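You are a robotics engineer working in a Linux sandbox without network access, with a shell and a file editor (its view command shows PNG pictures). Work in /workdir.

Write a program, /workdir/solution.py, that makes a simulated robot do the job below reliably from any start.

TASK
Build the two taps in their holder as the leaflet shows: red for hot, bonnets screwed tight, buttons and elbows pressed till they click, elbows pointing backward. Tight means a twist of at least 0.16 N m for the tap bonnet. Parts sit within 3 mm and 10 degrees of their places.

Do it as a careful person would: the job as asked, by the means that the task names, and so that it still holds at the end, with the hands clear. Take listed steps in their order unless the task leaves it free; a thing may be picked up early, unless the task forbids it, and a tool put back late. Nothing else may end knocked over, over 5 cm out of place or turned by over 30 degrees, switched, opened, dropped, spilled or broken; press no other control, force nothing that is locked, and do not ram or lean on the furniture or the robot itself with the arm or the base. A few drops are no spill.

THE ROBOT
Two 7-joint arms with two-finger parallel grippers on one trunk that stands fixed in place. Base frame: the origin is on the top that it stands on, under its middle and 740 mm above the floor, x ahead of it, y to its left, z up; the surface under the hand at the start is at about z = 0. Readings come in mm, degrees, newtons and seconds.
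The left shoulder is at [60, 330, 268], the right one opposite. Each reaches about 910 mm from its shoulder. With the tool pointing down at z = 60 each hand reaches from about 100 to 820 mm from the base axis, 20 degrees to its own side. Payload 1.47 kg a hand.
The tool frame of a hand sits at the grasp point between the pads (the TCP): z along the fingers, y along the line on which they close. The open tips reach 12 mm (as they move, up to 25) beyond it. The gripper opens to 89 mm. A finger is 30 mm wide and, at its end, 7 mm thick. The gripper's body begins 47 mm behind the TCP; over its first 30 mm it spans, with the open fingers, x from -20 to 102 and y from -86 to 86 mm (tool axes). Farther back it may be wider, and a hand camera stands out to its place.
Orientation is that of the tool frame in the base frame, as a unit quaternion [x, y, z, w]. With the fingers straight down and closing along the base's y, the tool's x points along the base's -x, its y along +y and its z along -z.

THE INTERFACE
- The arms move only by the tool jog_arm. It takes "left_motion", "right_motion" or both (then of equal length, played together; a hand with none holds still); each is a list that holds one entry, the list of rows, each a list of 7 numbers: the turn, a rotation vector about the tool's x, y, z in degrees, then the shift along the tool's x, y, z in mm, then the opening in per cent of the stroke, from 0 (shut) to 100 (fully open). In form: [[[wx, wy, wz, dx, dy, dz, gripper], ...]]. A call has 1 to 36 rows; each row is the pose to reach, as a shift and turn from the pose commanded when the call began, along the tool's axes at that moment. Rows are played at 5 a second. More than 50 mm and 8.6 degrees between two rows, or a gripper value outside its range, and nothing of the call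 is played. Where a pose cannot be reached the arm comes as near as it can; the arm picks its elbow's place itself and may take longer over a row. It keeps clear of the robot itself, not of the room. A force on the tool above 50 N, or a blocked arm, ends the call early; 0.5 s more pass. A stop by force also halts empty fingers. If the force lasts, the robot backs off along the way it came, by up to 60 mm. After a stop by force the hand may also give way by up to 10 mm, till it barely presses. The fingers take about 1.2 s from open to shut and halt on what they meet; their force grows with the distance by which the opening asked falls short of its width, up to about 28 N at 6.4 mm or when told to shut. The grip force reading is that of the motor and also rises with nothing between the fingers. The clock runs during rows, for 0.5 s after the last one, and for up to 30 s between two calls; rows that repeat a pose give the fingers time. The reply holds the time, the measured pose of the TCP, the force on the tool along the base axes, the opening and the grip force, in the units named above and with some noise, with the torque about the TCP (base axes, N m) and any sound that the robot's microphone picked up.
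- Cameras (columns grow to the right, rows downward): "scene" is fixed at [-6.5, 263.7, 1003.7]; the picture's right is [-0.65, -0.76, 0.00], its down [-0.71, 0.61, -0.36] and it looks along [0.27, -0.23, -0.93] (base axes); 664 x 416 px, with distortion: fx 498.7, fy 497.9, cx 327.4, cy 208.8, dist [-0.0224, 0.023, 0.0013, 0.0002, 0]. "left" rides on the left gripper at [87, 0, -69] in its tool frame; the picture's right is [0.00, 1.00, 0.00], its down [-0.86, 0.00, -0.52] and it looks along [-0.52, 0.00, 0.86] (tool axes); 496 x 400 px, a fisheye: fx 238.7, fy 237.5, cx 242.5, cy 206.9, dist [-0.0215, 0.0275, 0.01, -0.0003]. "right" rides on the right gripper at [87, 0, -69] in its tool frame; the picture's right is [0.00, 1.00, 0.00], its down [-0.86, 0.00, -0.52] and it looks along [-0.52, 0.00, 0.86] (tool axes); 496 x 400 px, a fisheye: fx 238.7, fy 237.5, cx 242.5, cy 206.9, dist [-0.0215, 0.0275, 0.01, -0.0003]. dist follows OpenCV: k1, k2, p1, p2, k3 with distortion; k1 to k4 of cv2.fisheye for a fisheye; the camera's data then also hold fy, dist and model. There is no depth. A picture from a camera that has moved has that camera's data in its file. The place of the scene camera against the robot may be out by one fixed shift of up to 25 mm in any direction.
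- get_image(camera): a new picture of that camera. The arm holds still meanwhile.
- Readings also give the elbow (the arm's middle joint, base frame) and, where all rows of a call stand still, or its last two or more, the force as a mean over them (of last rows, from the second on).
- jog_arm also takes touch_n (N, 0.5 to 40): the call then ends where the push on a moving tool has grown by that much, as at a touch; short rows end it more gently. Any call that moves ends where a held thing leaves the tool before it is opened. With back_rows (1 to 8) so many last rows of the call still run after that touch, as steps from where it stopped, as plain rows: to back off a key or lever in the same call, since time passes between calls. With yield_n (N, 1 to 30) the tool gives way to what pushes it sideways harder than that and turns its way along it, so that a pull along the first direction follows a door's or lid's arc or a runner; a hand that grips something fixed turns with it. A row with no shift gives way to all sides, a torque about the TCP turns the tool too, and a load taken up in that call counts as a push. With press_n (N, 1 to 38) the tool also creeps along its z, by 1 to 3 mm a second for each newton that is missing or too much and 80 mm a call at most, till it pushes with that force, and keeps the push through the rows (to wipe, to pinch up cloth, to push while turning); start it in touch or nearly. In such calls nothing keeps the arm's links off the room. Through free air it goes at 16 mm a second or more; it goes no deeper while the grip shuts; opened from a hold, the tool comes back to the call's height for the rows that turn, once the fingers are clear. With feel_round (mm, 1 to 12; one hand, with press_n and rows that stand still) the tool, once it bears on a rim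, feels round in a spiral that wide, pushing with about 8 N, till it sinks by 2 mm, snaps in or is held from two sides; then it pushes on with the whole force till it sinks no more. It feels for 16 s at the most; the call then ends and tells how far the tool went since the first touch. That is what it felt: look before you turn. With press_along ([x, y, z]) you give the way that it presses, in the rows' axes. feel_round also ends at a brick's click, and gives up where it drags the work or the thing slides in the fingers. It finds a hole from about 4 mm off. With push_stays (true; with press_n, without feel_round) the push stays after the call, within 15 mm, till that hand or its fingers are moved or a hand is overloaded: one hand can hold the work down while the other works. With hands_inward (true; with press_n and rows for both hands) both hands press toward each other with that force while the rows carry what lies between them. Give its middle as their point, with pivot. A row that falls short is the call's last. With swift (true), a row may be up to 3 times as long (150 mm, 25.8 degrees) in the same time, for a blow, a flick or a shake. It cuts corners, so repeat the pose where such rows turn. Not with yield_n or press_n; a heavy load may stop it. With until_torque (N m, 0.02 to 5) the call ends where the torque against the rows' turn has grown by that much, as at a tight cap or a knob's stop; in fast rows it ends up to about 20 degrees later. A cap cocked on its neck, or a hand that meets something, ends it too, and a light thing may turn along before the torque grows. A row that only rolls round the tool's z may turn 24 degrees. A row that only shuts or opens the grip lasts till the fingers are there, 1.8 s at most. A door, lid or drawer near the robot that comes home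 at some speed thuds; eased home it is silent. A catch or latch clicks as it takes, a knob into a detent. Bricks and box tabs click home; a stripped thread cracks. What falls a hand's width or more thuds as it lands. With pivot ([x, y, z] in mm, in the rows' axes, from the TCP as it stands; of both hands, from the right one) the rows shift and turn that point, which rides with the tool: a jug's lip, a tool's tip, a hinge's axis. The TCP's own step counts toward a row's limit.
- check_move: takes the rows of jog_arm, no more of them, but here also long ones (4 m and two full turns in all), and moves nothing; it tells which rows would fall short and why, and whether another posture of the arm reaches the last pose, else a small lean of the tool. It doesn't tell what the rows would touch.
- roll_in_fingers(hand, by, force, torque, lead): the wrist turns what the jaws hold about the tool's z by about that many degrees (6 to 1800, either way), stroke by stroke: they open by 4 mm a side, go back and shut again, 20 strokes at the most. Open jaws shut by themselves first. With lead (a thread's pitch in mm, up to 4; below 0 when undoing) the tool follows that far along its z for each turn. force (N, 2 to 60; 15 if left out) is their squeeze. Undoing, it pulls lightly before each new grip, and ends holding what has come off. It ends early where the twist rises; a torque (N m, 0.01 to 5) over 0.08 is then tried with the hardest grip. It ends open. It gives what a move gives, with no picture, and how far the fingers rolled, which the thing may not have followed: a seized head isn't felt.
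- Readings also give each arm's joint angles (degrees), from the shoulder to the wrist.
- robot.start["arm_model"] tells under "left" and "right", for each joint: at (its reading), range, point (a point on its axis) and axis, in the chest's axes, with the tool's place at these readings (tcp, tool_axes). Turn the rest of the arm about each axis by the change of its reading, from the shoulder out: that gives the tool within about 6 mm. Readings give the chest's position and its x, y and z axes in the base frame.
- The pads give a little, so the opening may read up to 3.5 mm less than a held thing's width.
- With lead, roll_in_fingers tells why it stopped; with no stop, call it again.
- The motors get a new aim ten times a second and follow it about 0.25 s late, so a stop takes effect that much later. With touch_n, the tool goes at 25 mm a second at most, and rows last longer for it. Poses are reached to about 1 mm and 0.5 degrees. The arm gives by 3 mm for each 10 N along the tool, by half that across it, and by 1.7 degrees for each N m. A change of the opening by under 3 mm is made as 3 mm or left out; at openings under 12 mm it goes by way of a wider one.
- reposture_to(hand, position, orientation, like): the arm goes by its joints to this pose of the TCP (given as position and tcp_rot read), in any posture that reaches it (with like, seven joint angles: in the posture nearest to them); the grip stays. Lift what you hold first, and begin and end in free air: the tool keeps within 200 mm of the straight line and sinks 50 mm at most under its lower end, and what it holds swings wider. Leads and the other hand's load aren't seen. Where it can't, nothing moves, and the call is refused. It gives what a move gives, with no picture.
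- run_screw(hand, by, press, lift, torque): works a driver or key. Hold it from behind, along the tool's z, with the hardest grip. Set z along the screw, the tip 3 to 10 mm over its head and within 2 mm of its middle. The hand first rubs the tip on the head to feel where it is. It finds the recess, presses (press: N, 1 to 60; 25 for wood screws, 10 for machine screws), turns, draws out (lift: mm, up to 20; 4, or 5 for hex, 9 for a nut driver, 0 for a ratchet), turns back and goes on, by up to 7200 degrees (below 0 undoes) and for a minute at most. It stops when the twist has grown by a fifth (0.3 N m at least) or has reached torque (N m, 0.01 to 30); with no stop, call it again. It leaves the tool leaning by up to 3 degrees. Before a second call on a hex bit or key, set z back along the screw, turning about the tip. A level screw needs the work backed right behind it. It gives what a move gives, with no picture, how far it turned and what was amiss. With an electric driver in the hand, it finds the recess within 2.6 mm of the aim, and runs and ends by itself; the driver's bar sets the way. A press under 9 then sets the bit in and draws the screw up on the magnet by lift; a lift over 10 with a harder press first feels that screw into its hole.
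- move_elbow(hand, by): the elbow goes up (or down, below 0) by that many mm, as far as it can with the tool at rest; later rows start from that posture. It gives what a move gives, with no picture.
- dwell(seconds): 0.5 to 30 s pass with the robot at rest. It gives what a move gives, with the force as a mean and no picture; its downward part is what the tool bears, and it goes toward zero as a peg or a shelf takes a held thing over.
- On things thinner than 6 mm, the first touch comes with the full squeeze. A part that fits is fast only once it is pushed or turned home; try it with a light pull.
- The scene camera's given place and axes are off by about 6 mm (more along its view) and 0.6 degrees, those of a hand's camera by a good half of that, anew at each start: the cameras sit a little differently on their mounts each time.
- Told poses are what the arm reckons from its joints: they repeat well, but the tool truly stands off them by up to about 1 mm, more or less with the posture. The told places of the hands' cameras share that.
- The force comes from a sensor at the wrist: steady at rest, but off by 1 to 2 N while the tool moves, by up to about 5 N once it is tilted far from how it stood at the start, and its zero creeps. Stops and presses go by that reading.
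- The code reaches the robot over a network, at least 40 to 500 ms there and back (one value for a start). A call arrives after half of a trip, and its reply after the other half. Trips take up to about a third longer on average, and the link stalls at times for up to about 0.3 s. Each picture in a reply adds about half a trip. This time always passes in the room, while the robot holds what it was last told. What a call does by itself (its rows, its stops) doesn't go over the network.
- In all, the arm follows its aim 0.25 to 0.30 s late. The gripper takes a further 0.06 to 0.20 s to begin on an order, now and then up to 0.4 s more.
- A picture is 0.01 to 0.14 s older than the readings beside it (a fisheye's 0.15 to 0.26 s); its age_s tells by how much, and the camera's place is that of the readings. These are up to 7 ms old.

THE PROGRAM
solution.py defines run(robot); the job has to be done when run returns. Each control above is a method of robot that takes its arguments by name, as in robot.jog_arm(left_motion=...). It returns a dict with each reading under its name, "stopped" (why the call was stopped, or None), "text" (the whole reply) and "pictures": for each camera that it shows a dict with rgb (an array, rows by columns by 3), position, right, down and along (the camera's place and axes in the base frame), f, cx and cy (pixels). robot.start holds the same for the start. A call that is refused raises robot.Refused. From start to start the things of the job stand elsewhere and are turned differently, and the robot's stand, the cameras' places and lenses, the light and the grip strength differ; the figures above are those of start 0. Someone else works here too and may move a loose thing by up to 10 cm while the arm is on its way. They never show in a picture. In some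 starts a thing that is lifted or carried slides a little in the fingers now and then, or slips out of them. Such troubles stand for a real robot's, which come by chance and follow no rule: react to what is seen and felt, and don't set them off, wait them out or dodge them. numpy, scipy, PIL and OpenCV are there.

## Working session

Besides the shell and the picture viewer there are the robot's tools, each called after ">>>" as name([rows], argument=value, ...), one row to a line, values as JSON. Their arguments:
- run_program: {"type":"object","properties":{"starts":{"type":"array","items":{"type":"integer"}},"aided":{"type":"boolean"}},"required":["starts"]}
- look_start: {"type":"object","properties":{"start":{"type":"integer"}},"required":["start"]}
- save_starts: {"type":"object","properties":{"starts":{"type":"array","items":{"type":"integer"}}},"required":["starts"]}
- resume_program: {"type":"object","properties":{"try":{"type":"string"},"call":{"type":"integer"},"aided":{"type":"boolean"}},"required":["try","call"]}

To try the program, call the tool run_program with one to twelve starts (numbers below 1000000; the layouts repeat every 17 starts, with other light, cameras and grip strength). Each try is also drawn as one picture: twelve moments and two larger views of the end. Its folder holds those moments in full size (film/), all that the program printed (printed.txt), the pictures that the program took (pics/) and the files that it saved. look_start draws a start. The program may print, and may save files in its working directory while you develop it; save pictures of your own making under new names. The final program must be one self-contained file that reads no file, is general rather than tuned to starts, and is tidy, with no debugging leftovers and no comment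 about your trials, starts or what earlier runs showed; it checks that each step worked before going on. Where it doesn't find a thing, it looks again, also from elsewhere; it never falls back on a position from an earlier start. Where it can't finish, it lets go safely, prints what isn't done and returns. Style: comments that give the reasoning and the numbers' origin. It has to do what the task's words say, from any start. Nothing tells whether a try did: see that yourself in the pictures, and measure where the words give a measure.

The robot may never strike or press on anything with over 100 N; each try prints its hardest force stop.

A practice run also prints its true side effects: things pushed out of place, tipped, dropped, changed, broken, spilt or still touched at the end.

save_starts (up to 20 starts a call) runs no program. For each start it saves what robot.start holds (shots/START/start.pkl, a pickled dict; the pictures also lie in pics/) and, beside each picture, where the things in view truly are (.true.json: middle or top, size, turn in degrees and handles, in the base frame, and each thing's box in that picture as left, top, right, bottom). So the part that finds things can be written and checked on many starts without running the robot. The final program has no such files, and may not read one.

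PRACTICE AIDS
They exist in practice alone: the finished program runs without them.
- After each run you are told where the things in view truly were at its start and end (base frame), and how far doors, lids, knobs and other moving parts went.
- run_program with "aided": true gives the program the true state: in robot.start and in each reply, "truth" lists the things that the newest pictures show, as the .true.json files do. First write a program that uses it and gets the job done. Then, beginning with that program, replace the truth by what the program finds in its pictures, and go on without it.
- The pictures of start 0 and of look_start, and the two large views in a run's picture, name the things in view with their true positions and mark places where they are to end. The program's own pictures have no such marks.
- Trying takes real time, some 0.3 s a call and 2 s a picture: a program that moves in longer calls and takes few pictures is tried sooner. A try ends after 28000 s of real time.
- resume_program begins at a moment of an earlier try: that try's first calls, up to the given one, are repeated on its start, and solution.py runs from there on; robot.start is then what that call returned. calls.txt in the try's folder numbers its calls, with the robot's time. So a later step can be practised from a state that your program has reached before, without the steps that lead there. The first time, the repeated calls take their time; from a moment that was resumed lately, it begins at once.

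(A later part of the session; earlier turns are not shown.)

View /workdir/v/a.png

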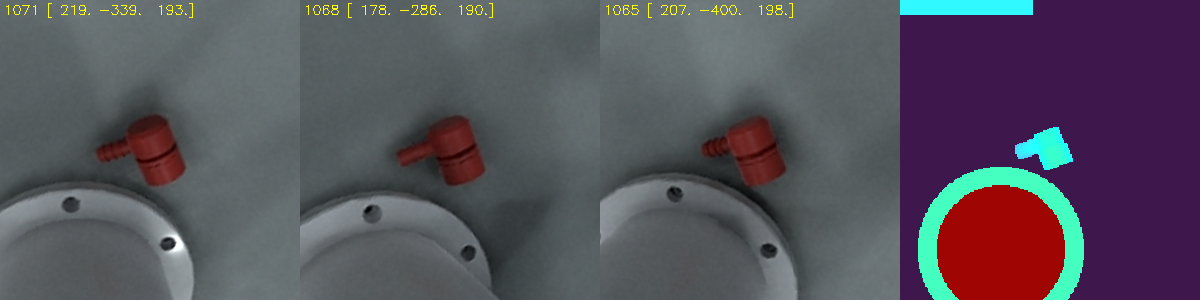

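```bash
cd /workdir && ls && wc -l src/*.py && cat build.sh
```

```text
__pycache__
ba.py
body.py
build.sh
cam0.py
chart.py
d.py
dev.py
diag.py
e.py
ed.py
ex.py
fit0.py
geo.py
kin0.py
lib0.py
mc.py
mount2.pkl
mp.py
old.py
ortho.py
pics
runs
shots
sol_dev.py
solution.py
springs.py
src
src_bak1
src_bak2
src_bak3
src_bak4
src_bak5
start0
survey_dev.py
t1.py
t2.py
t3.py
t4.py
t5.py
t6.py
t7.py
t8.py
tab.py
tap.py
v
vw.py
    65 src/10_base.py
   196 src/20_camera.py
   103 src/25_hand.py
   369 src/30_arm.py
   107 src/40_parts.py
    69 src/50_holder.py
    86 src/55_clutter.py
   383 src/60_finding.py
   258 src/65_grasp.py
   146 src/70_survey.py
   157 src/75_handling.py
   255 src/80_job.py
  2194 total
#!/bin/bash
cd /workdir; cat src/*.py > tap.py; python3 -m py_compile tap.py
```

```bash
cd /workdir && cat src/10_base.py src/20_camera.py src/25_hand.py
```

```text
import contextlib
import itertools

import cv2
import numpy as np
from scipy import ndimage, optimize, sparse, spatial
from scipy.spatial.transform import Rotation

X, Y, Z = np.eye(3)


class Trouble(Exception):
    """A step did not work out; the caller looks again and may try anew."""


class NoWay(Trouble):
    """An arm cannot get to a pose."""


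# ---------------------------------------------------------------- geometry

def unit(v):
    return v / np.maximum(np.linalg.norm(v, axis=-1, keepdims=True), 1e-12)


def turn(axis, degrees):
    return Rotation.from_rotvec(np.asarray(axis, float) * degrees, degrees=True).as_matrix()


def rotvec(R):
    return Rotation.from_matrix(R).as_rotvec(degrees=True)


def heading(v):
    return np.degrees(np.arctan2(v[..., 1], v[..., 0]))


def wrap(degrees):
    return (degrees + 180) % 360 - 180


def pose(R=np.eye(3), p=(0, 0, 0)):
    T = np.eye(4)
    T[:3, :3], T[:3, 3] = R, p
    return T


def shifted(T, by):
    return pose(T[:3, :3], T[:3, 3] + by)


def placed(T, points):
    """Points of a frame (or of a stack of frames) in the frame above it."""
    return points @ np.swapaxes(T[..., :3, :3], -1, -2) + (T[..., None, :3, 3] if T.ndim > 2 else T[:3, 3])


def tool_axes(yaw, lean=0.0):
    """Fingers down, the camera looking towards yaw; a lean above 0 raises the camera's side."""
    return turn(Z, yaw) @ turn(Y, lean) @ np.diag([-1.0, 1.0, -1.0])


def between(A, B, share):
    R = A[:3, :3] @ turn(rotvec(A[:3, :3].T @ B[:3, :3]), share)
    return pose(R, A[:3, 3] + share * (B[:3, 3] - A[:3, 3]))

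# ---------------------------------------------------------------- pictures

CAMERA = np.array([87.0, 0.0, -69.0])   # the hand camera in the tool frame

# The range of hues (degrees) and the least saturation of each strong colour.
HUES = {"red": (-25, 11, 0.36), "orange": (11, 31, 0.42), "brass": (31, 62, 0.42), "blue": (195, 245, 0.42)}
# The mix of red, green and blue that drops from each colour to anything grey, black or white.
DROPS = {"red": (1, -0.6, -0.4), "orange": (1, -0.2, -0.8), "brass": (0.6, 0.4, -1), "blue": (-0.8, -0.2, 1)}
BRIGHT = np.ones(3) / 3
WHOLE = np.s_[:, :]


class Shot:
    """One picture of a hand camera, with the pose of the tool that took it."""

    def __init__(self, picture, arm):
        self.rgb = picture["rgb"].astype(np.float32)
        self.side, self.tool, self.width = arm.side, arm.pose.copy(), arm.width
        axes = np.array([picture["right"], picture["down"], picture["along"]]).T
        self.told = np.array(picture["position"], float), Rotation.from_matrix(axes).as_matrix()
        self.focal = np.array([picture["f"], picture["fy"]])
        self.middle = np.array([picture["cx"], picture["cy"]])
        self.lens = np.r_[1.0, picture["dist"]][::-1]
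        self.mount(arm.mount)
        self.gauge()
        if arm.cast is not None:
            self.cast = arm.cast

    def gauge(self):
        """Bare bench, smooth and nearly grey, fills most of a picture: it shows the colour cast and the grain."""
        bench = np.s_[:220, 60:-60]
        seen = self.rgb[bench][::4, ::4].reshape(-1, 3) + 1
        self.cast = np.clip(np.median(seen / seen.mean(1, keepdims=True), 0), 0.88, 1.12).astype(np.float32)
        self.grain = float(np.median(np.sum(self.slopes(bench) ** 2, 2))) + 1e-6

    def mount(self, error):
        """Correct the told camera by a shift (mm), a turn (degrees) and a zoom (per cent)."""
        eye, axes = self.told
        self.eye = eye + axes @ error[:3]
        self.axes = axes @ turn(error[3:6], 1)
        self.scale = self.focal * (1 + error[6] / 100)

    def project(self, points):
        q = (points - self.eye) @ self.axes
        r = np.hypot(q[..., 0], q[..., 1]) + 1e-12
        angle = np.arctan2(r, q[..., 2])
        return q[..., :2] * (angle * np.polyval(self.lens, angle ** 2) / r)[..., None] * self.scale + self.middle

    def rays(self, pixels):
        q = (np.asarray(pixels, float) - self.middle) / self.scale
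        r = np.linalg.norm(q, axis=-1, keepdims=True) + 1e-12
        angle = r
        for _ in range(6):
            angle = r / np.polyval(self.lens, angle ** 2)
        return np.concatenate([q / r * np.sin(angle), np.cos(angle)], -1) @ self.axes.T

    def at_height(self, pixels, z):
        ray = self.rays(pixels)
        return self.eye + ray * ((z - self.eye[2]) / np.minimum(ray[..., 2:], -1e-3))

    def holds(self, pixels):
        """Whether pixels lie in the picture and in the fisheye's circle."""
        rows, columns = self.rgb.shape[:2]
        inside = (pixels > 3).all(-1) & (pixels < (columns - 4, rows - 4)).all(-1)
        return inside & (np.linalg.norm(pixels - self.middle, axis=-1) < 1.1 * self.focal[0])

    def sees(self, points):
        """Whether points lie in the picture and are not hidden by the hand itself."""
        seen = self.holds(self.project(points))
        inward = np.linalg.inv(self.tool)
        eye = placed(inward, self.eye)
        ray = np.moveaxis(placed(inward, points) - eye + 1e-9, -1, 0)
        for corners in (*finger_boxes(self.width), *link_boxes(self.width)):
            a, b = ([(corner[k] - eye[k]) / ray[k] for k in range(3)] for corner in corners)
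            seen &= np.minimum(a, b).max(0) > np.minimum(np.maximum(a, b).min(0), 0.99)
        return seen

    def trace(self, edges):
        """For edge points in the base frame: their pixels, and the ways along and out of the edge there."""
        uv, along, out = (self.project(edges[:, 0] + nudge) for nudge in (0, 0.1 * edges[:, 1], 0.1 * edges[:, 2]))
        along = unit(along - uv)
        normal = along[:, ::-1] * (1, -1)
        return uv, along, normal * np.sign(np.sum(normal * (out - uv), 1))[:, None]

    def sample(self, pixels, image=None, how=cv2.INTER_LINEAR):
        # OpenCV takes no more than 32767 rows at once.
        return np.concatenate([cv2.remap(self.rgb if image is None else image, uv[..., 0], uv[..., 1], how, borderMode=cv2.BORDER_REPLICATE)
                               for uv in np.array_split(pixels.astype(np.float32), len(pixels) // 30000 + 1)])

    def light(self, window=WHOLE):
        """The logarithm of the brightness, in which an edge is as strong in shadow as in light."""
        return np.log(self.rgb[window].mean(2) + 25)

    def slopes(self, window=WHOLE):
        return np.dstack(np.gradient(cv2.GaussianBlur(self.light(window), (0, 0), 0.8))[::-1])

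    def texture(self, blur, window=WHOLE):
        """The squared slopes round each pixel: two numbers for their direction, at twice its angle, and their sum."""
        u, v = np.moveaxis(self.slopes(window), 2, 0)
        return cv2.GaussianBlur(np.dstack([u * u - v * v, 2 * u * v, u * u + v * v]), (0, 0), blur)

    def spots(self, blur, window=WHOLE):
        """How much slope there is in all directions at once, as small round things have and straight edges have not."""
        texture = self.texture(blur, window)
        return np.log1p((texture[..., 2] - np.hypot(texture[..., 0], texture[..., 1])) / (2 * self.grain))

    def tints(self, colours, window=WHOLE):
        """From 0 to 1, how surely each pixel has each of the colours, whatever the light on it."""
        smooth = cv2.GaussianBlur(self.rgb[window], (0, 0), 0.7) / self.cast
        hue, saturation, value = np.moveaxis(cv2.cvtColor(smooth, cv2.COLOR_RGB2HSV), 2, 0)
        strength = saturation * value / (value + 8)
        return np.dstack([((hue - low) % 360 < high - low) * np.clip((strength - least) / 0.2 + 0.5, 0, 1)
                          for low, high, least in map(HUES.get, colours)])

    def blobs(self, colour):
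        """The outlines of the patches of one of the strong colours."""
        mask = (self.tints([colour])[..., 0] > 0.5).astype(np.uint8)
        outlines = cv2.findContours(mask, cv2.RETR_EXTERNAL, cv2.CHAIN_APPROX_NONE)[0]
        return [outline[:, 0].astype(float) for outline in outlines if len(outline) > 12]


# ---------------------------------------------------------------- fitting shapes to edges
#
# An edge point is four vectors: its place, the edge's direction, the way out of the shape, and the
# mix of red, green and blue that drops along that way (all zero: any change counts).

def ring(middle, radius, drop, count=48):
    angle = np.arange(count)[:, None] * 2 * np.pi / count
    out = X * np.cos(angle) + Y * np.sin(angle)
    return np.stack([middle + radius * out, np.cross(Z, out), out, np.tile(drop, (count, 1))], 1)


def line(a, b, out, drop, count):
    share = (np.arange(count)[:, None] + 1) / (count + 1)
    return np.stack([a + (b - a) * share, *(np.tile(v, (count, 1)) for v in (unit(b - a), out, drop))], 1)


def carried(T, edges):
    """The places and directions of edge points in the frame above T, which may be one frame for each."""
    edges = edges[:, :3] @ np.swapaxes(T[..., :3, :3], -1, -2)
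    edges[:, 0] += T[..., :3, 3]
    return edges


def find_edges(shot, T, edges, reach):
    """Searches across each edge; gives the pixel found, the way out in the picture and a trust from 0 to 1."""
    uv, along, normal = shot.trace(carried(T, edges))
    offsets = np.arange(-reach - 2, reach + 2.01, 0.25)
    track = uv[:, None] + normal[:, None] * offsets[:, None]
    profile = np.mean([shot.sample(track + along[:, None] * k, how=cv2.INTER_CUBIC) for k in (-1, 0, 1)], 0)
    slope = -4 * ndimage.gaussian_filter1d(profile, 2, axis=1, order=1)
    drop = edges[:, 3]
    slope = np.where(drop.any(1)[:, None], np.sum(slope * drop[:, None], 2), np.abs(slope).mean(2))
    peaks = (slope >= np.roll(slope, 1, 1)) & (slope >= np.roll(slope, -1, 1)) & (np.abs(offsets) <= reach)
    score = np.where(peaks, slope * (1 - 0.5 * (offsets / reach) ** 2), 0)
    row, best = np.arange(len(edges)), np.clip(score.argmax(1), 1, len(offsets) - 2)
    a, b, c = (slope[row, best + k] for k in (-1, 0, 1))
    offset = np.clip(offsets[best] + 0.125 * (a - c) / np.minimum(a - 2 * b + c, -1e-6), -reach, reach)
    # The grain gives slopes of about 2 grey levels a pixel; 8 is an edge for sure.
    return uv + normal * offset[:, None], normal, np.clip(score[row, best] / 8, 0, 1) ** 2


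def adjust(place, edges, spread, shots, reaches):
    """Robust least squares of a shape's edges in several pictures.

    place(x, shot) is the shape's pose for the unknowns x, which are 0 give or take spread;
    edges(eye) lists its edge points as seen from eye. Gives x and the share of edges that agree.
    """
    x, stiffness = np.zeros(len(spread)), 1 / np.square(spread)
    for reach in reaches:
        seen = []
        for shot in shots:
            T = place(x, shot)
            points = edges(placed(np.linalg.inv(T), shot.eye))
            points = points[shot.sees(placed(T, points[:, 0]))]
            if len(points):
                seen.append((shot, points[:, 0], *find_edges(shot, T, points, reach)))
        if not seen:
            return x, 0.0

        def misses(x):
            parts = []
            for shot, points, found, normal, _ in seen:
                points = placed(place(x, shot), points)
                parts.append(np.sum((shot.project(points) - found) * normal, 1))
            return np.concatenate(parts)

        trust, miss = np.concatenate([entry[-1] for entry in seen]), misses(x)
        J = np.array([(misses(x + 0.01 * e) - miss) / 0.01 for e in np.eye(len(x))]).T
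        step = np.zeros(len(x))
        for k in range(8):
            weight = trust / (1 + ((miss + J @ step) / max(0.4, reach * 0.6 ** k)) ** 2)
            step = -np.linalg.solve(J.T @ (J * weight[:, None]) + np.diag(stiffness), J.T @ (weight * miss) + stiffness * x)
        x = x + step
    return x, float(np.mean((np.abs(misses(x)) < 1) & (trust > 0.25)))



# ---------------------------------------------------------------- the hand and the room

PAD = 15.0   # half the width of a finger


def box(low, high, step):
    """Points on the faces of a box."""
    axes = [np.linspace(a, b, int(np.ceil(abs(b - a) / step)) + 1) for a, b in zip(low, high)]
    points = np.stack(np.meshgrid(*axes), -1).reshape(-1, 3)
    return points[(np.isclose(points, low) | np.isclose(points, high)).any(1)]


def tube(radius, low, high, step, middle=(0, 0)):
    """Points on the wall and the ends of an upright cylinder."""
    angle = np.linspace(0, 2 * np.pi, int(2 * np.pi * radius / step) + 6, endpoint=False)
    circle = np.c_[np.cos(angle), np.sin(angle), np.zeros(len(angle))]
    rings = [(radius, z) for z in np.linspace(low, high, int((high - low) / step) + 2)]
    rings += [(r, z) for r in np.arange(0, radius, step) for z in (low, high)]
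    return np.concatenate([circle * r + (*middle, z) for r, z in rings])


def reach(width):
    """How far the fingertips stand beyond the TCP; they swing on an arc as they open."""
    return float(np.interp(width, (0, 8, 27, 36, 52.7, 70.7, 88.7), (24.4, 25.1, 25.1, 24.5, 22.4, 18.3, 12.4)))


def finger_boxes(width):
    gap, tip = width / 2, reach(width)
    boxes = np.array([((-PAD, gap, tip - 40), (PAD, gap + 7, tip)), ((-12, gap + 7, tip - 40), (12, gap + 14, tip - 7))])
    return np.r_[boxes, boxes * (1, -1, 1)]


def finger_points(*widths):
    """Points on the ends and the narrow sides of the fingers; only those can be the lowest."""
    clouds = []
    for corners in np.concatenate([finger_boxes(width) for width in widths]):
        cloud = box(*corners, 3.5)
        clouds.append(cloud[(cloud[:, 2] == corners[1, 2]) | (np.abs(cloud[:, 0]) == corners[1, 0])])
    return np.concatenate(clouds)


def link_boxes(width):
    """The links that carry the fingers, and the gripper's body."""
    gap, tip = width / 2, reach(width)
    links = np.array([((-15, gap, tip - 55), (15, gap + 23, tip - 39)), ((-15, gap + 20, tip - 65), (15, gap + 36, tip - 45)),
                      ((-15, 40, -75), (15, min(gap + 49, 86), tip - 52))])
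    return np.r_[links, links * (1, -1, 1), [((-32, -54, -150), (32, 54, -47))]]


def hand_points(width):
    """The hand behind the fingers, with the camera, its bracket and the box opposite."""
    rest = [((32, -12, -120), (76, 12, -80)), ((72, -20, -100), (112, 20, -55)), ((-58, -18, -120), (-32, 18, -72))]
    return np.concatenate([box(*corners, 14) for corners in (*link_boxes(width), *rest)])


def envelope(width, load=None):
    """All that rides with the tool while the fingers are no wider open than width."""
    points = np.r_[box((-PAD, -width / 2 - 14, 0), (PAD, width / 2 + 14, 25), 12), hand_points(width)]
    return points if load is None else np.r_[points, load]


class Room:
    """How high things stand on the bench, by the square millimetre, and the same grown sideways.

    loose_top is the height that clears any loose part, wherever someone may have moved it.
    """

    CORNER, SIZE = (-250, -1000), (1100, 2000)
    MARGINS = (1, 2, 3, 5, 8, 14, 25)

    def __init__(self, clouds, loose_top):
        self.loose_top = loose_top
        points, heights = np.concatenate(clouds), np.zeros(self.SIZE, np.float32)
        np.maximum.at(heights.reshape(-1), self.cells(points), points[:, 2].astype(np.float32))
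        self.grown = {}
        for margin in range(1, self.MARGINS[-1] + 1):
            # Squares and crosses in turn grow a point into an octagon.
            shape = cv2.MORPH_RECT if margin % 2 else cv2.MORPH_CROSS
            heights = cv2.dilate(heights, cv2.getStructuringElement(shape, (3, 3)))
            if margin in self.MARGINS:
                self.grown[margin] = heights

    def cells(self, points):
        i, j = ((points[..., k] + (0.5 - self.CORNER[k])).astype(np.int32).clip(0, self.SIZE[k] - 1) for k in (0, 1))
        return i * self.SIZE[1] + j

    def headroom(self, points, margin):
        """For each set of points, the least height above what stands within the margin of them."""
        return (points[..., 2] - self.grown[margin].take(self.cells(points))).min(-1)

    def headrooms(self, points):
        """The same for all margins, along the last axis."""
        cells = self.cells(points)
        return np.stack([(points[..., 2] - heights.take(cells)).min(-1) for heights in self.grown.values()], -1)

    def widest(self, headrooms, above):
        """The widest margin that leaves that much headroom."""
        return ((headrooms > above) * self.MARGINS).max(-1)

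    def elbowroom(self, points, above):
        return self.widest(self.headrooms(points), above)
```

```bash
cd /workdir && cat src/30_arm.py
```

```text
# ---------------------------------------------------------------- the arms

# Balls that stand for the right arm stretched upright (the left is its mirror image): link, middle
# from the foot, radius. They were matched to the arms' outlines in pictures, and
# round the foot to the distances at which the robot stops its hands.
BODY = np.array([
    (0, 0, 0, 5, 58), (0, 0, 0, 55, 72), (0, 0, 0, 105, 60), (1, 0, 0, 160, 57), (1, 0, 0, 215, 52),
    (1, 0, 0, 268, 57), (1, 0, 45, 268, 54), (2, 0, 95, 268, 40), (2, 0, 95, 330, 45), (2, 0, 50, 390, 48),
    (2, 0, 0, 420, 48), (3, 10, 0, 500, 48), (3, 52, 0, 561, 50), (4, 52, -90, 561, 48), (4, 20, -85, 620, 42),
    (4, -15, -40, 665, 44), (4, -25, 0, 700, 44), (5, -25, 0, 770, 42), (5, -25, -55, 840, 36), (5, -25, -65, 904, 38),
    (6, -25, 0, 904, 42), (6, -101, 0, 870, 42), (6, -101, 0, 925, 44), (6, -101, 0, 980, 42)], float)

# The same for the hand, in the tool frame: the fingers' tips, the fingers, their links, the body, the camera and the box opposite.
HAND_BALLS = np.array([(x, side * y, z, radius) for side in (1, -1) for x, y, z, radius in (
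    (8, 15, 17, 13), (-8, 15, 17, 13), (0, 18, -8, 20), (0, 36, -42, 30), (0, 22, -90, 38))] + [(92, 0, -78, 26), (-42, 0, -95, 23)], float)
STROKE = 88.8       # the fingers' widest opening
CRUISE = 140.0      # an empty hand stays above jars and boxes even where the map has missed them
CRAMPED = -0.35     # the least merit of a posture that is still worth a try: the robot may stop short of it


def in_the_clear(T, room, points):
    """The lowest pose over T in which the points that ride with the tool have as much room as they can get."""
    rises = np.arange(0, 161, 5.0)
    cloud = placed(T, points) + rises[:, None, None] * Z
    worth = np.minimum(room.elbowroom(cloud, 8), 14) + np.minimum(cloud[..., 2].min(1) - room.loose_top, 0) - rises / 30
    return shifted(T, rises[worth.argmax()] * Z)


class Arm:
    """One arm: its kinematics, and the robot's calls in terms of poses in the base frame."""

    def __init__(self, robot, side):
        self.robot, self.side = robot, side
        self.sign = 1 if side == "left" else -1
        model = robot.start["arm_model"][side]
        chest = pose(np.array(robot.start["chest axes"]).T, robot.start["chest position"])
        self.limits = np.array(model["range"])
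        self.points = placed(chest, np.array(model["point"]))
        self.axes = unit(np.array(model["axis"]) @ chest[:3, :3].T)
        # The model is told for the posture at the start; it is kept for the arm stretched upright.
        links, points, axes = self.chain(-np.array([model["at"]]))
        self.points, self.axes = points[0], axes[0]
        tool = pose(Rotation.from_matrix(np.array(model["tool_axes"]).T).as_matrix(), model["tcp"])
        self.tool = links[0, -1] @ chest @ tool
        self.foot = self.points[0] * (1, 1, 0)
        # Out of the other arm's way, an arm rests high up on its own side.
        self.rest = self.station(45, 300, 330, 90)
        self.rest_q = self.inverse(self.rest[None])[0][0]
        self.resting = (np.r_[self.body(self.rest_q[None])[0], placed(self.rest, HAND_BALLS[:, :3])][None],
                        np.r_[BODY[:, 4], HAND_BALLS[:, 3]])
        self.other, self.parked = None, True
        self.barred = []   # poses that have not worked out
        # The camera's mount and colour cast, and the holder's pose as this arm reckons it.
        self.mount, self.cast, self.holder = np.zeros(7), None, None
        self.opening, self.heard = STROKE, ""
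        self.read(robot.start)
        self.aim = self.pose

    # -- kinematics, for many postures at once

    def chain(self, q):
        """How each link has moved from the upright posture, and a point and the axis of each joint."""
        links = np.tile(np.eye(4), (len(q), 8, 1, 1))
        points, axes = np.zeros((2, len(q), 7, 3))
        for j, (point, axis) in enumerate(zip(self.points, self.axes)):
            R, t = links[:, j, :3, :3], links[:, j, :3, 3]
            points[:, j], axes[:, j] = R @ point + t, R @ axis
            R = R @ turn(axis, q[:, j, None])
            links[:, j + 1, :3, :3], links[:, j + 1, :3, 3] = R, points[:, j] - R @ point
        return links, points, axes

    def forward(self, q):
        links, points, axes = self.chain(q)
        return links[:, -1] @ self.tool, points, axes

    def body(self, q):
        """The middles of the balls that stand for the arm."""
        links = self.chain(q)[0][:, BODY[:, 0].astype(int)]
        return (links[..., :3, :3] @ (self.foot + BODY[:, 1:4] * (1, -self.sign, 1))[..., None])[..., 0] + links[..., :3, 3]

    def rough(self, targets, swivel):
        """A first guess at the postures with the elbow up for tool poses."""
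        wrist = targets[:, :3, 3] - 200 * targets[:, :3, 2] - self.foot
        far = np.hypot(wrist[:, 0], wrist[:, 1])
        q = np.zeros((len(targets), 7))
        q[:, 0] = -self.sign * heading(wrist) - swivel
        q[:, 1] = np.interp(far, (150, 400, 700), (-60, -5, 55))
        q[:, 2] = swivel
        q[:, 3] = np.interp(far, (150, 400, 700), (168, 135, 45))
        q[:, 5] = 180 - q[:, 1] - q[:, 3]
        left = rotvec(np.swapaxes(self.forward(q)[0][:, :3, :3], 1, 2) @ targets[:, :3, :3])
        q[:, 6] = left[:, 2] * (self.axes[6] @ self.tool[:3, 2])
        return q

    def inverse(self, targets, swivel=0.0, near=None):
        """Postures for tool poses, with the third joint at swivel or as in the postures near, and which of them exist."""
        q = self.rough(targets, swivel) if near is None else near.copy()
        free = [0, 1, 3, 4, 5, 6]
        for _ in range(30):
            T, points, axes = self.forward(q)
            # 200 mm, about the hand's length, weighs a turn against a shift.
            miss = np.c_[targets[:, :3, 3] - T[:, :3, 3],
                         200 * np.radians(rotvec(targets[:, :3, :3] @ np.swapaxes(T[:, :3, :3], 1, 2)))]
            if np.abs(miss).max() < 0.1:
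                break
            J = np.concatenate([np.cross(axes, T[:, None, :3, 3] - points), 200 * axes], 2)[:, free]
            step = np.degrees(np.linalg.solve(J @ np.swapaxes(J, 1, 2) + 100 * np.eye(6), J @ miss[..., None]))[..., 0]
            q[:, free] += step * np.minimum(1, 25 / (np.abs(step).max(1, keepdims=True) + 1e-9))
        q[:, [0, 4, 6]] = wrap(q[:, [0, 4, 6]])
        return q, (self.play(q) > 3) & (np.abs(miss).max(1) < 1)

    def play(self, q):
        """How far each posture keeps from the joints' limits."""
        return np.minimum(q - self.limits[:, 0], self.limits[:, 1] - q).min(1)

    # -- calls

    def read(self, reply):
        side = self.side
        self.pose = pose(Rotation.from_quat(reply[side + "_tcp_rot"]).as_matrix(), reply[side + "_position"])
        self.q = np.array(reply[side + "_joint angles"])
        self.width = reply[side + "_grip_width"]
        self.force = np.array(reply[side + "_contact_force"])
        self.heard += str(reply.get("heard") or "")
        if reply.get("stopped"):
            self.aim = self.pose
            if "left the tool" in reply["stopped"]:
                raise Trouble("it slipped out of the fingers")
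        return reply

    def rows(self, poses):
        return [[*map(float, rotvec(T[:3, :3])), *map(float, T[:3, 3]), float(100 * self.opening / STROKE)]
                for T in np.linalg.inv(self.aim) @ np.array(poses)]

    def steps(self, path, step):
        """The path cut into rows; a row may be 50 mm and 8.6 degrees long."""
        poses = [self.aim]
        for goal in path:
            last = poses[-1]
            count = max(np.linalg.norm(goal[:3, 3] - last[:3, 3]) / step,
                        np.linalg.norm(rotvec(last[:3, :3].T @ goal[:3, :3])) / 8, 1e-6)
            count = int(np.ceil(count))
            poses += [between(last, goal, (i + 1) / count) for i in range(count)]
        return poses[1:]

    def move(self, *path, step=40, **options):
        """Go through the poses; tells why the robot stopped, or None."""
        poses = self.steps(path, step)
        for first in range(0, len(poses), 36):
            part = poses[first:first + 36]
            reply = self.read(self.robot.jog_arm(**{self.side + "_motion": [self.rows(part)]}, **options))
            # The arm gives by up to half a millimetre for each newton.
            short = np.linalg.norm(self.pose[:3, 3] - part[-1][:3, 3]) > 3 + 0.6 * np.linalg.norm(self.force)
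            if reply["stopped"] or short:
                self.aim = self.pose
                return reply["stopped"] or ("fell short" if short else None)
            # The robot's own aim is not told. The arm scatters about it, so the readings slowly give it away.
            self.aim = between(part[-1], self.pose, 0.25 * (np.linalg.norm(self.force) < 2))
        return None

    def reposture(self, q):
        """Goes to a posture by the joints; tells whether the robot took it."""
        T = self.forward(q[None])[0][0]
        try:
            reply = self.read(self.robot.reposture_to(
                hand=self.side, position=T[:3, 3].tolist(),
                orientation=Rotation.from_matrix(T[:3, :3]).as_quat().tolist(), like=q.tolist()))
        except self.robot.Refused:
            return False
        if reply["stopped"]:
            raise Trouble(reply["stopped"])
        self.aim = T
        return np.abs(self.q - q).max() < 25

    def wait(self, seconds=0.5):
        return self.read(self.robot.dwell(seconds=seconds))

    def fingers(self, opening):
        """Opens or shuts the fingers, and waits till they stand."""
        self.opening = opening
        self.move(self.aim)
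        for _ in range(4):
            before = self.width
            self.wait()
            if abs(self.width - before) < 0.5:
                break

    def look(self):
        """A picture at rest: it is up to 0.26 s old, and the arm follows its aim 0.3 s late."""
        self.wait()
        return Shot(self.robot.get_image(camera=self.side)["pictures"][self.side], self)

    # -- keeping clear

    def gap(self, poses, q, room):
        """How far the arm, in the postures q with the tool at the poses, keeps from the robot and the room."""
        balls, radii = self.body(q), BODY[:, 4]
        far = BODY[:, 0] >= 5
        mine = np.concatenate([balls[:, far], placed(poses, HAND_BALLS[:, :3])], 1), np.r_[radii[far], HAND_BALLS[:, 3]]
        near, other = BODY[:, 0] <= 2, self.other.resting
        gaps = [(np.linalg.norm(a[:, :, None] - b[:, None], axis=3) - ra[:, None] - rb).min((1, 2))
                for (a, ra), (b, rb) in ((mine, (balls[:, near], radii[near])), (mine, other), ((balls, radii), other))]
        # The map is grown by 25 mm, which stands in for the outer half of each ball.
        around = np.array([X, -X, Y, -Y, -1.4 * Z]) * 0.7
        beyond = BODY[:, 0] >= 3
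        under = balls[:, beyond, None] + (around - 0.35 * Z) * radii[beyond, None, None]
        return np.min([*gaps, room.headroom(under.reshape(len(q), -1, 3), 25)], 0)

    def postures(self, poses, room, *others):
        """The best posture for each pose, and a merit for it that is above 0 where it will do.

        The others are poses that go with these, and have to be reached with the elbow in the same place.
        """
        best, merit = np.zeros((len(poses), 7)), np.full(len(poses), -np.inf)
        for swivel in (0, 25, -25, 50, -50):
            # The plain posture with the elbow on top is kept wherever it has room.
            open_ = np.flatnonzero(merit < 0.5)
            if len(open_):
                targets = np.concatenate([group[open_] for group in (poses, *others)])
                q, exists = self.inverse(targets, swivel)
                worth = np.minimum((self.gap(targets, q, room) - 12) / 30, (self.play(q) - 4) / 12).clip(None, 1)
                for T in self.barred:
                    # What is much like a pose that has failed is a last resort.
                    apart = np.abs((targets - T) * (50, 50, 50, 1)).max((1, 2))
                    exists &= apart > 3
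                    worth = np.where(apart > 15, worth, np.minimum(worth, 0) - 0.02)
                worth = np.where(exists, worth - np.abs(worth * swivel) / 70, -np.inf).reshape(-1, len(open_)).min(0)
                better = np.flatnonzero(worth > merit[open_])
                best[open_[better]], merit[open_[better]] = q[better], worth[better]
        return best, merit

    def clearance(self, q, room, points):
        """The room, up to 14 mm, round the arm and round points that ride with the tool; their lowest; the tool's places."""
        poses = self.forward(q)[0]
        cloud = placed(poses, points)
        return np.minimum(self.gap(poses, q, room) + 4, room.elbowroom(cloud, 8)).clip(None, 14), cloud[..., 2].min(1), poses[:, :3, 3]

    def way(self, goal, room, points, cruise, attempt):
        """Postures through which the arm can go to the goal, all joints at an even pace; None if none are found."""
        ends, heights, places = self.clearance(np.array([self.q, goal]), room, points)

        def free(q):
            # Near its ends a way may be as narrow and as low as they are.
            clear, lowest, path = self.clearance(q, room, points)
            away = np.linalg.norm((path[:, None] - places)[..., :2], axis=2)
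            return ((clear >= (ends - 1 + 0.1 * away).min(1).clip(None, 14))
                    & (lowest > (np.minimum(heights, cruise) - 10 + away / 2).min(1).clip(None, cruise))), path

        def passable(a, b):
            good, path = free(np.linspace(a, b, int(np.abs(b - a)[:6].max() / 2.5 + abs(b - a)[6] / 10) + 3))
            # The robot refuses a way that strays 200 mm from the straight line or sinks by 50.
            stray = np.linalg.norm(path - np.linspace(path[0], path[-1], len(path)), axis=1).max()
            return good.all() and stray < 170 and path[:, 2].min() > path[[0, -1], 2].min() - 35

        if attempt == 0 and passable(self.q, goal):
            return [goal]
        # Stops are drawn ever farther from the direct way: shoulder back, elbow open, arm aside and swivelled.
        share, back, wider, aside, swivel = np.random.default_rng(attempt).uniform(
            (-0.2, -0.6, -0.2, -0.7, -0.7), (1.2, 1, 1, 0.7, 0.7), (500, 5)).T
        far = np.linspace(0.25, 6, len(share)).clip(None, 1)[:, None]
        stops = self.q + share.clip(0, 1)[:, None] * (goal - self.q) + 50 * far * np.c_[
            far[:, 0] * (aside - swivel), -back, far[:, 0] * swivel, -wider, 0 * share, back + wider, 0 * share]
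        # Routes grow from both ends till one stop is reached from both.
        trees = [[self.q]], [[goal]]
        for stop in stops[(self.play(stops) > 8) & free(stops)[0]]:
            joined = []
            for tree in trees:
                for route in tree[:1] + sorted(tree[1:], key=lambda route: np.abs(route[-1] - stop).sum())[:2]:
                    if passable(route[-1], stop):
                        joined.append(route)
                        tree.append(route + [stop])
                        break
            if len(joined) == 2:
                route = joined[0] + [stop] + joined[1][::-1]
                for k in range(len(route) - 2, 0, -1):
                    if len(route) > 3 and passable(route[k - 1], route[k + 1]):
                        del route[k]
                return route[1:]
        return None

    def draped(self, stops, room, points):
        """The way through the stops in short steps, each let down as far as the room allows."""
        route = [self.q]
        for stop in stops:
            poses = self.forward(np.linspace(route[-1], stop, 10))[0]
            length = np.linalg.norm(np.diff(poses[:, :3, 3], axis=0), axis=1).sum()
            route += list(np.linspace(route[-1], stop, int(max(length / 12, np.abs(stop - route[-1]).max() / 5)) + 2)[1:])
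        route, drops = np.array(route), np.arange(0, 201, 5.0)
        poses = self.forward(route)[0]
        clouds = placed(poses, points)
        fits = np.array([(room.headroom(clouds - drop * Z, 14) > 8) & (clouds[..., 2].min(1) - drop >= room.loose_top) for drop in drops])
        most = drops[np.maximum(np.cumprod(fits, 0).sum(0) - 1, 0)]
        most[[0, -1]] = 0
        steps = np.abs(np.arange(len(route))[:, None] - np.arange(len(route)))
        for _ in range(3):
            # The way climbs by no more than 15 mm a step.
            low = np.array([shifted(T, -drop * Z) for T, drop in zip(poses, (most + 15 * steps).min(1))])
            q, exists = self.inverse(low, near=route)
            bad = ~exists | (np.abs(q - route).max(1) > 45) | (self.gap(low, q, room) < self.gap(poses, route, room).clip(None, 20) - 2)
            if not bad.any():
                return q
            most[bad] = 0
        return route

    def creep(self, route):
        """Goes through postures a row each, which is slower than by the joints; tells whether the robot did so."""
        for stretch in np.array_split(route[1:], (len(route) + 4) // 6):
            stop = self.move(*self.forward(stretch)[0], step=25)
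            if stop and stop != "fell short":
                raise Trouble(stop)
            # In rows the robot picks the elbow's place itself, and may stray from the plan.
            if (stop or np.abs(self.q - stretch[-1]).max() > 8) and not self.reposture(stretch[-1]):
                return False
        return True

    def rise(self, room, points):
        """Goes up into the clear; where the robot's own body is in the way, first back along the fingers."""
        for _ in range(3):
            start = in_the_clear(self.aim, room, points)
            stop = self.move(start, step=15) if start[2, 3] > self.aim[2, 3] else None
            if stop is None:
                return
            if stop != "fell short":
                raise Trouble(stop)
            self.move(self.aim @ pose(p=-20 * Z), step=10, touch_n=10)

    def travel(self, goal, room, opening, load=None):
        """Goes to a pose in free air, from above, and sets the fingers. load is the points of what is held, in the tool frame."""
        if not self.other.parked:
            self.other.park(room)
        self.parked = False
        q, merit = self.postures(goal[None], room)
        if merit[0] <= CRAMPED:
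            raise NoWay(f"the {self.side} arm does not reach {goal[:3, 3].round()}")
        points = envelope(max(opening, self.width), load)
        self.rise(room, points)
        over = in_the_clear(goal, room, points)
        q, exists = self.inverse(over[None], q[0, 2])
        if not exists[0]:
            q, merit = self.postures(over[None], room)
        # The way is planned by the joints, for only so is it known where the elbow will be.
        for attempt in range(4):
            if attempt == 3 or merit[0] <= CRAMPED:
                self.barred.append(goal)
                raise NoWay(f"the {self.side} arm finds no way to {goal[:3, 3].round()}")
            stops = self.way(q[0], room, points, CRUISE if load is None else room.loose_top, attempt)
            # A load goes low and slowly: should it slip out, it neither falls far nor is flung along the bench.
            if stops and (all(map(self.reposture, stops)) if load is None else self.creep(self.draped(stops, room, points))):
                break
        if opening != self.opening:
            self.opening = opening
            self.move(self.aim)
        if over[2, 3] > goal[2, 3]:
            stop = self.move(goal, step=15)
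            if stop == "fell short":
                self.barred.append(goal)
                raise NoWay(f"the {self.side} arm fell short of {goal[:3, 3].round()}")
            if stop:
                raise Trouble(stop)

    def park(self, room):
        self.travel(self.rest, room, 0.0)
        self.parked = True

    def station(self, bearing, far, z, twist):
        """A pose round the arm's foot; bearing and twist count towards the arm's own side."""
        return pose(tool_axes(self.sign * (bearing + twist)), self.foot + turn(Z, self.sign * bearing) @ (far, 0, z))
```

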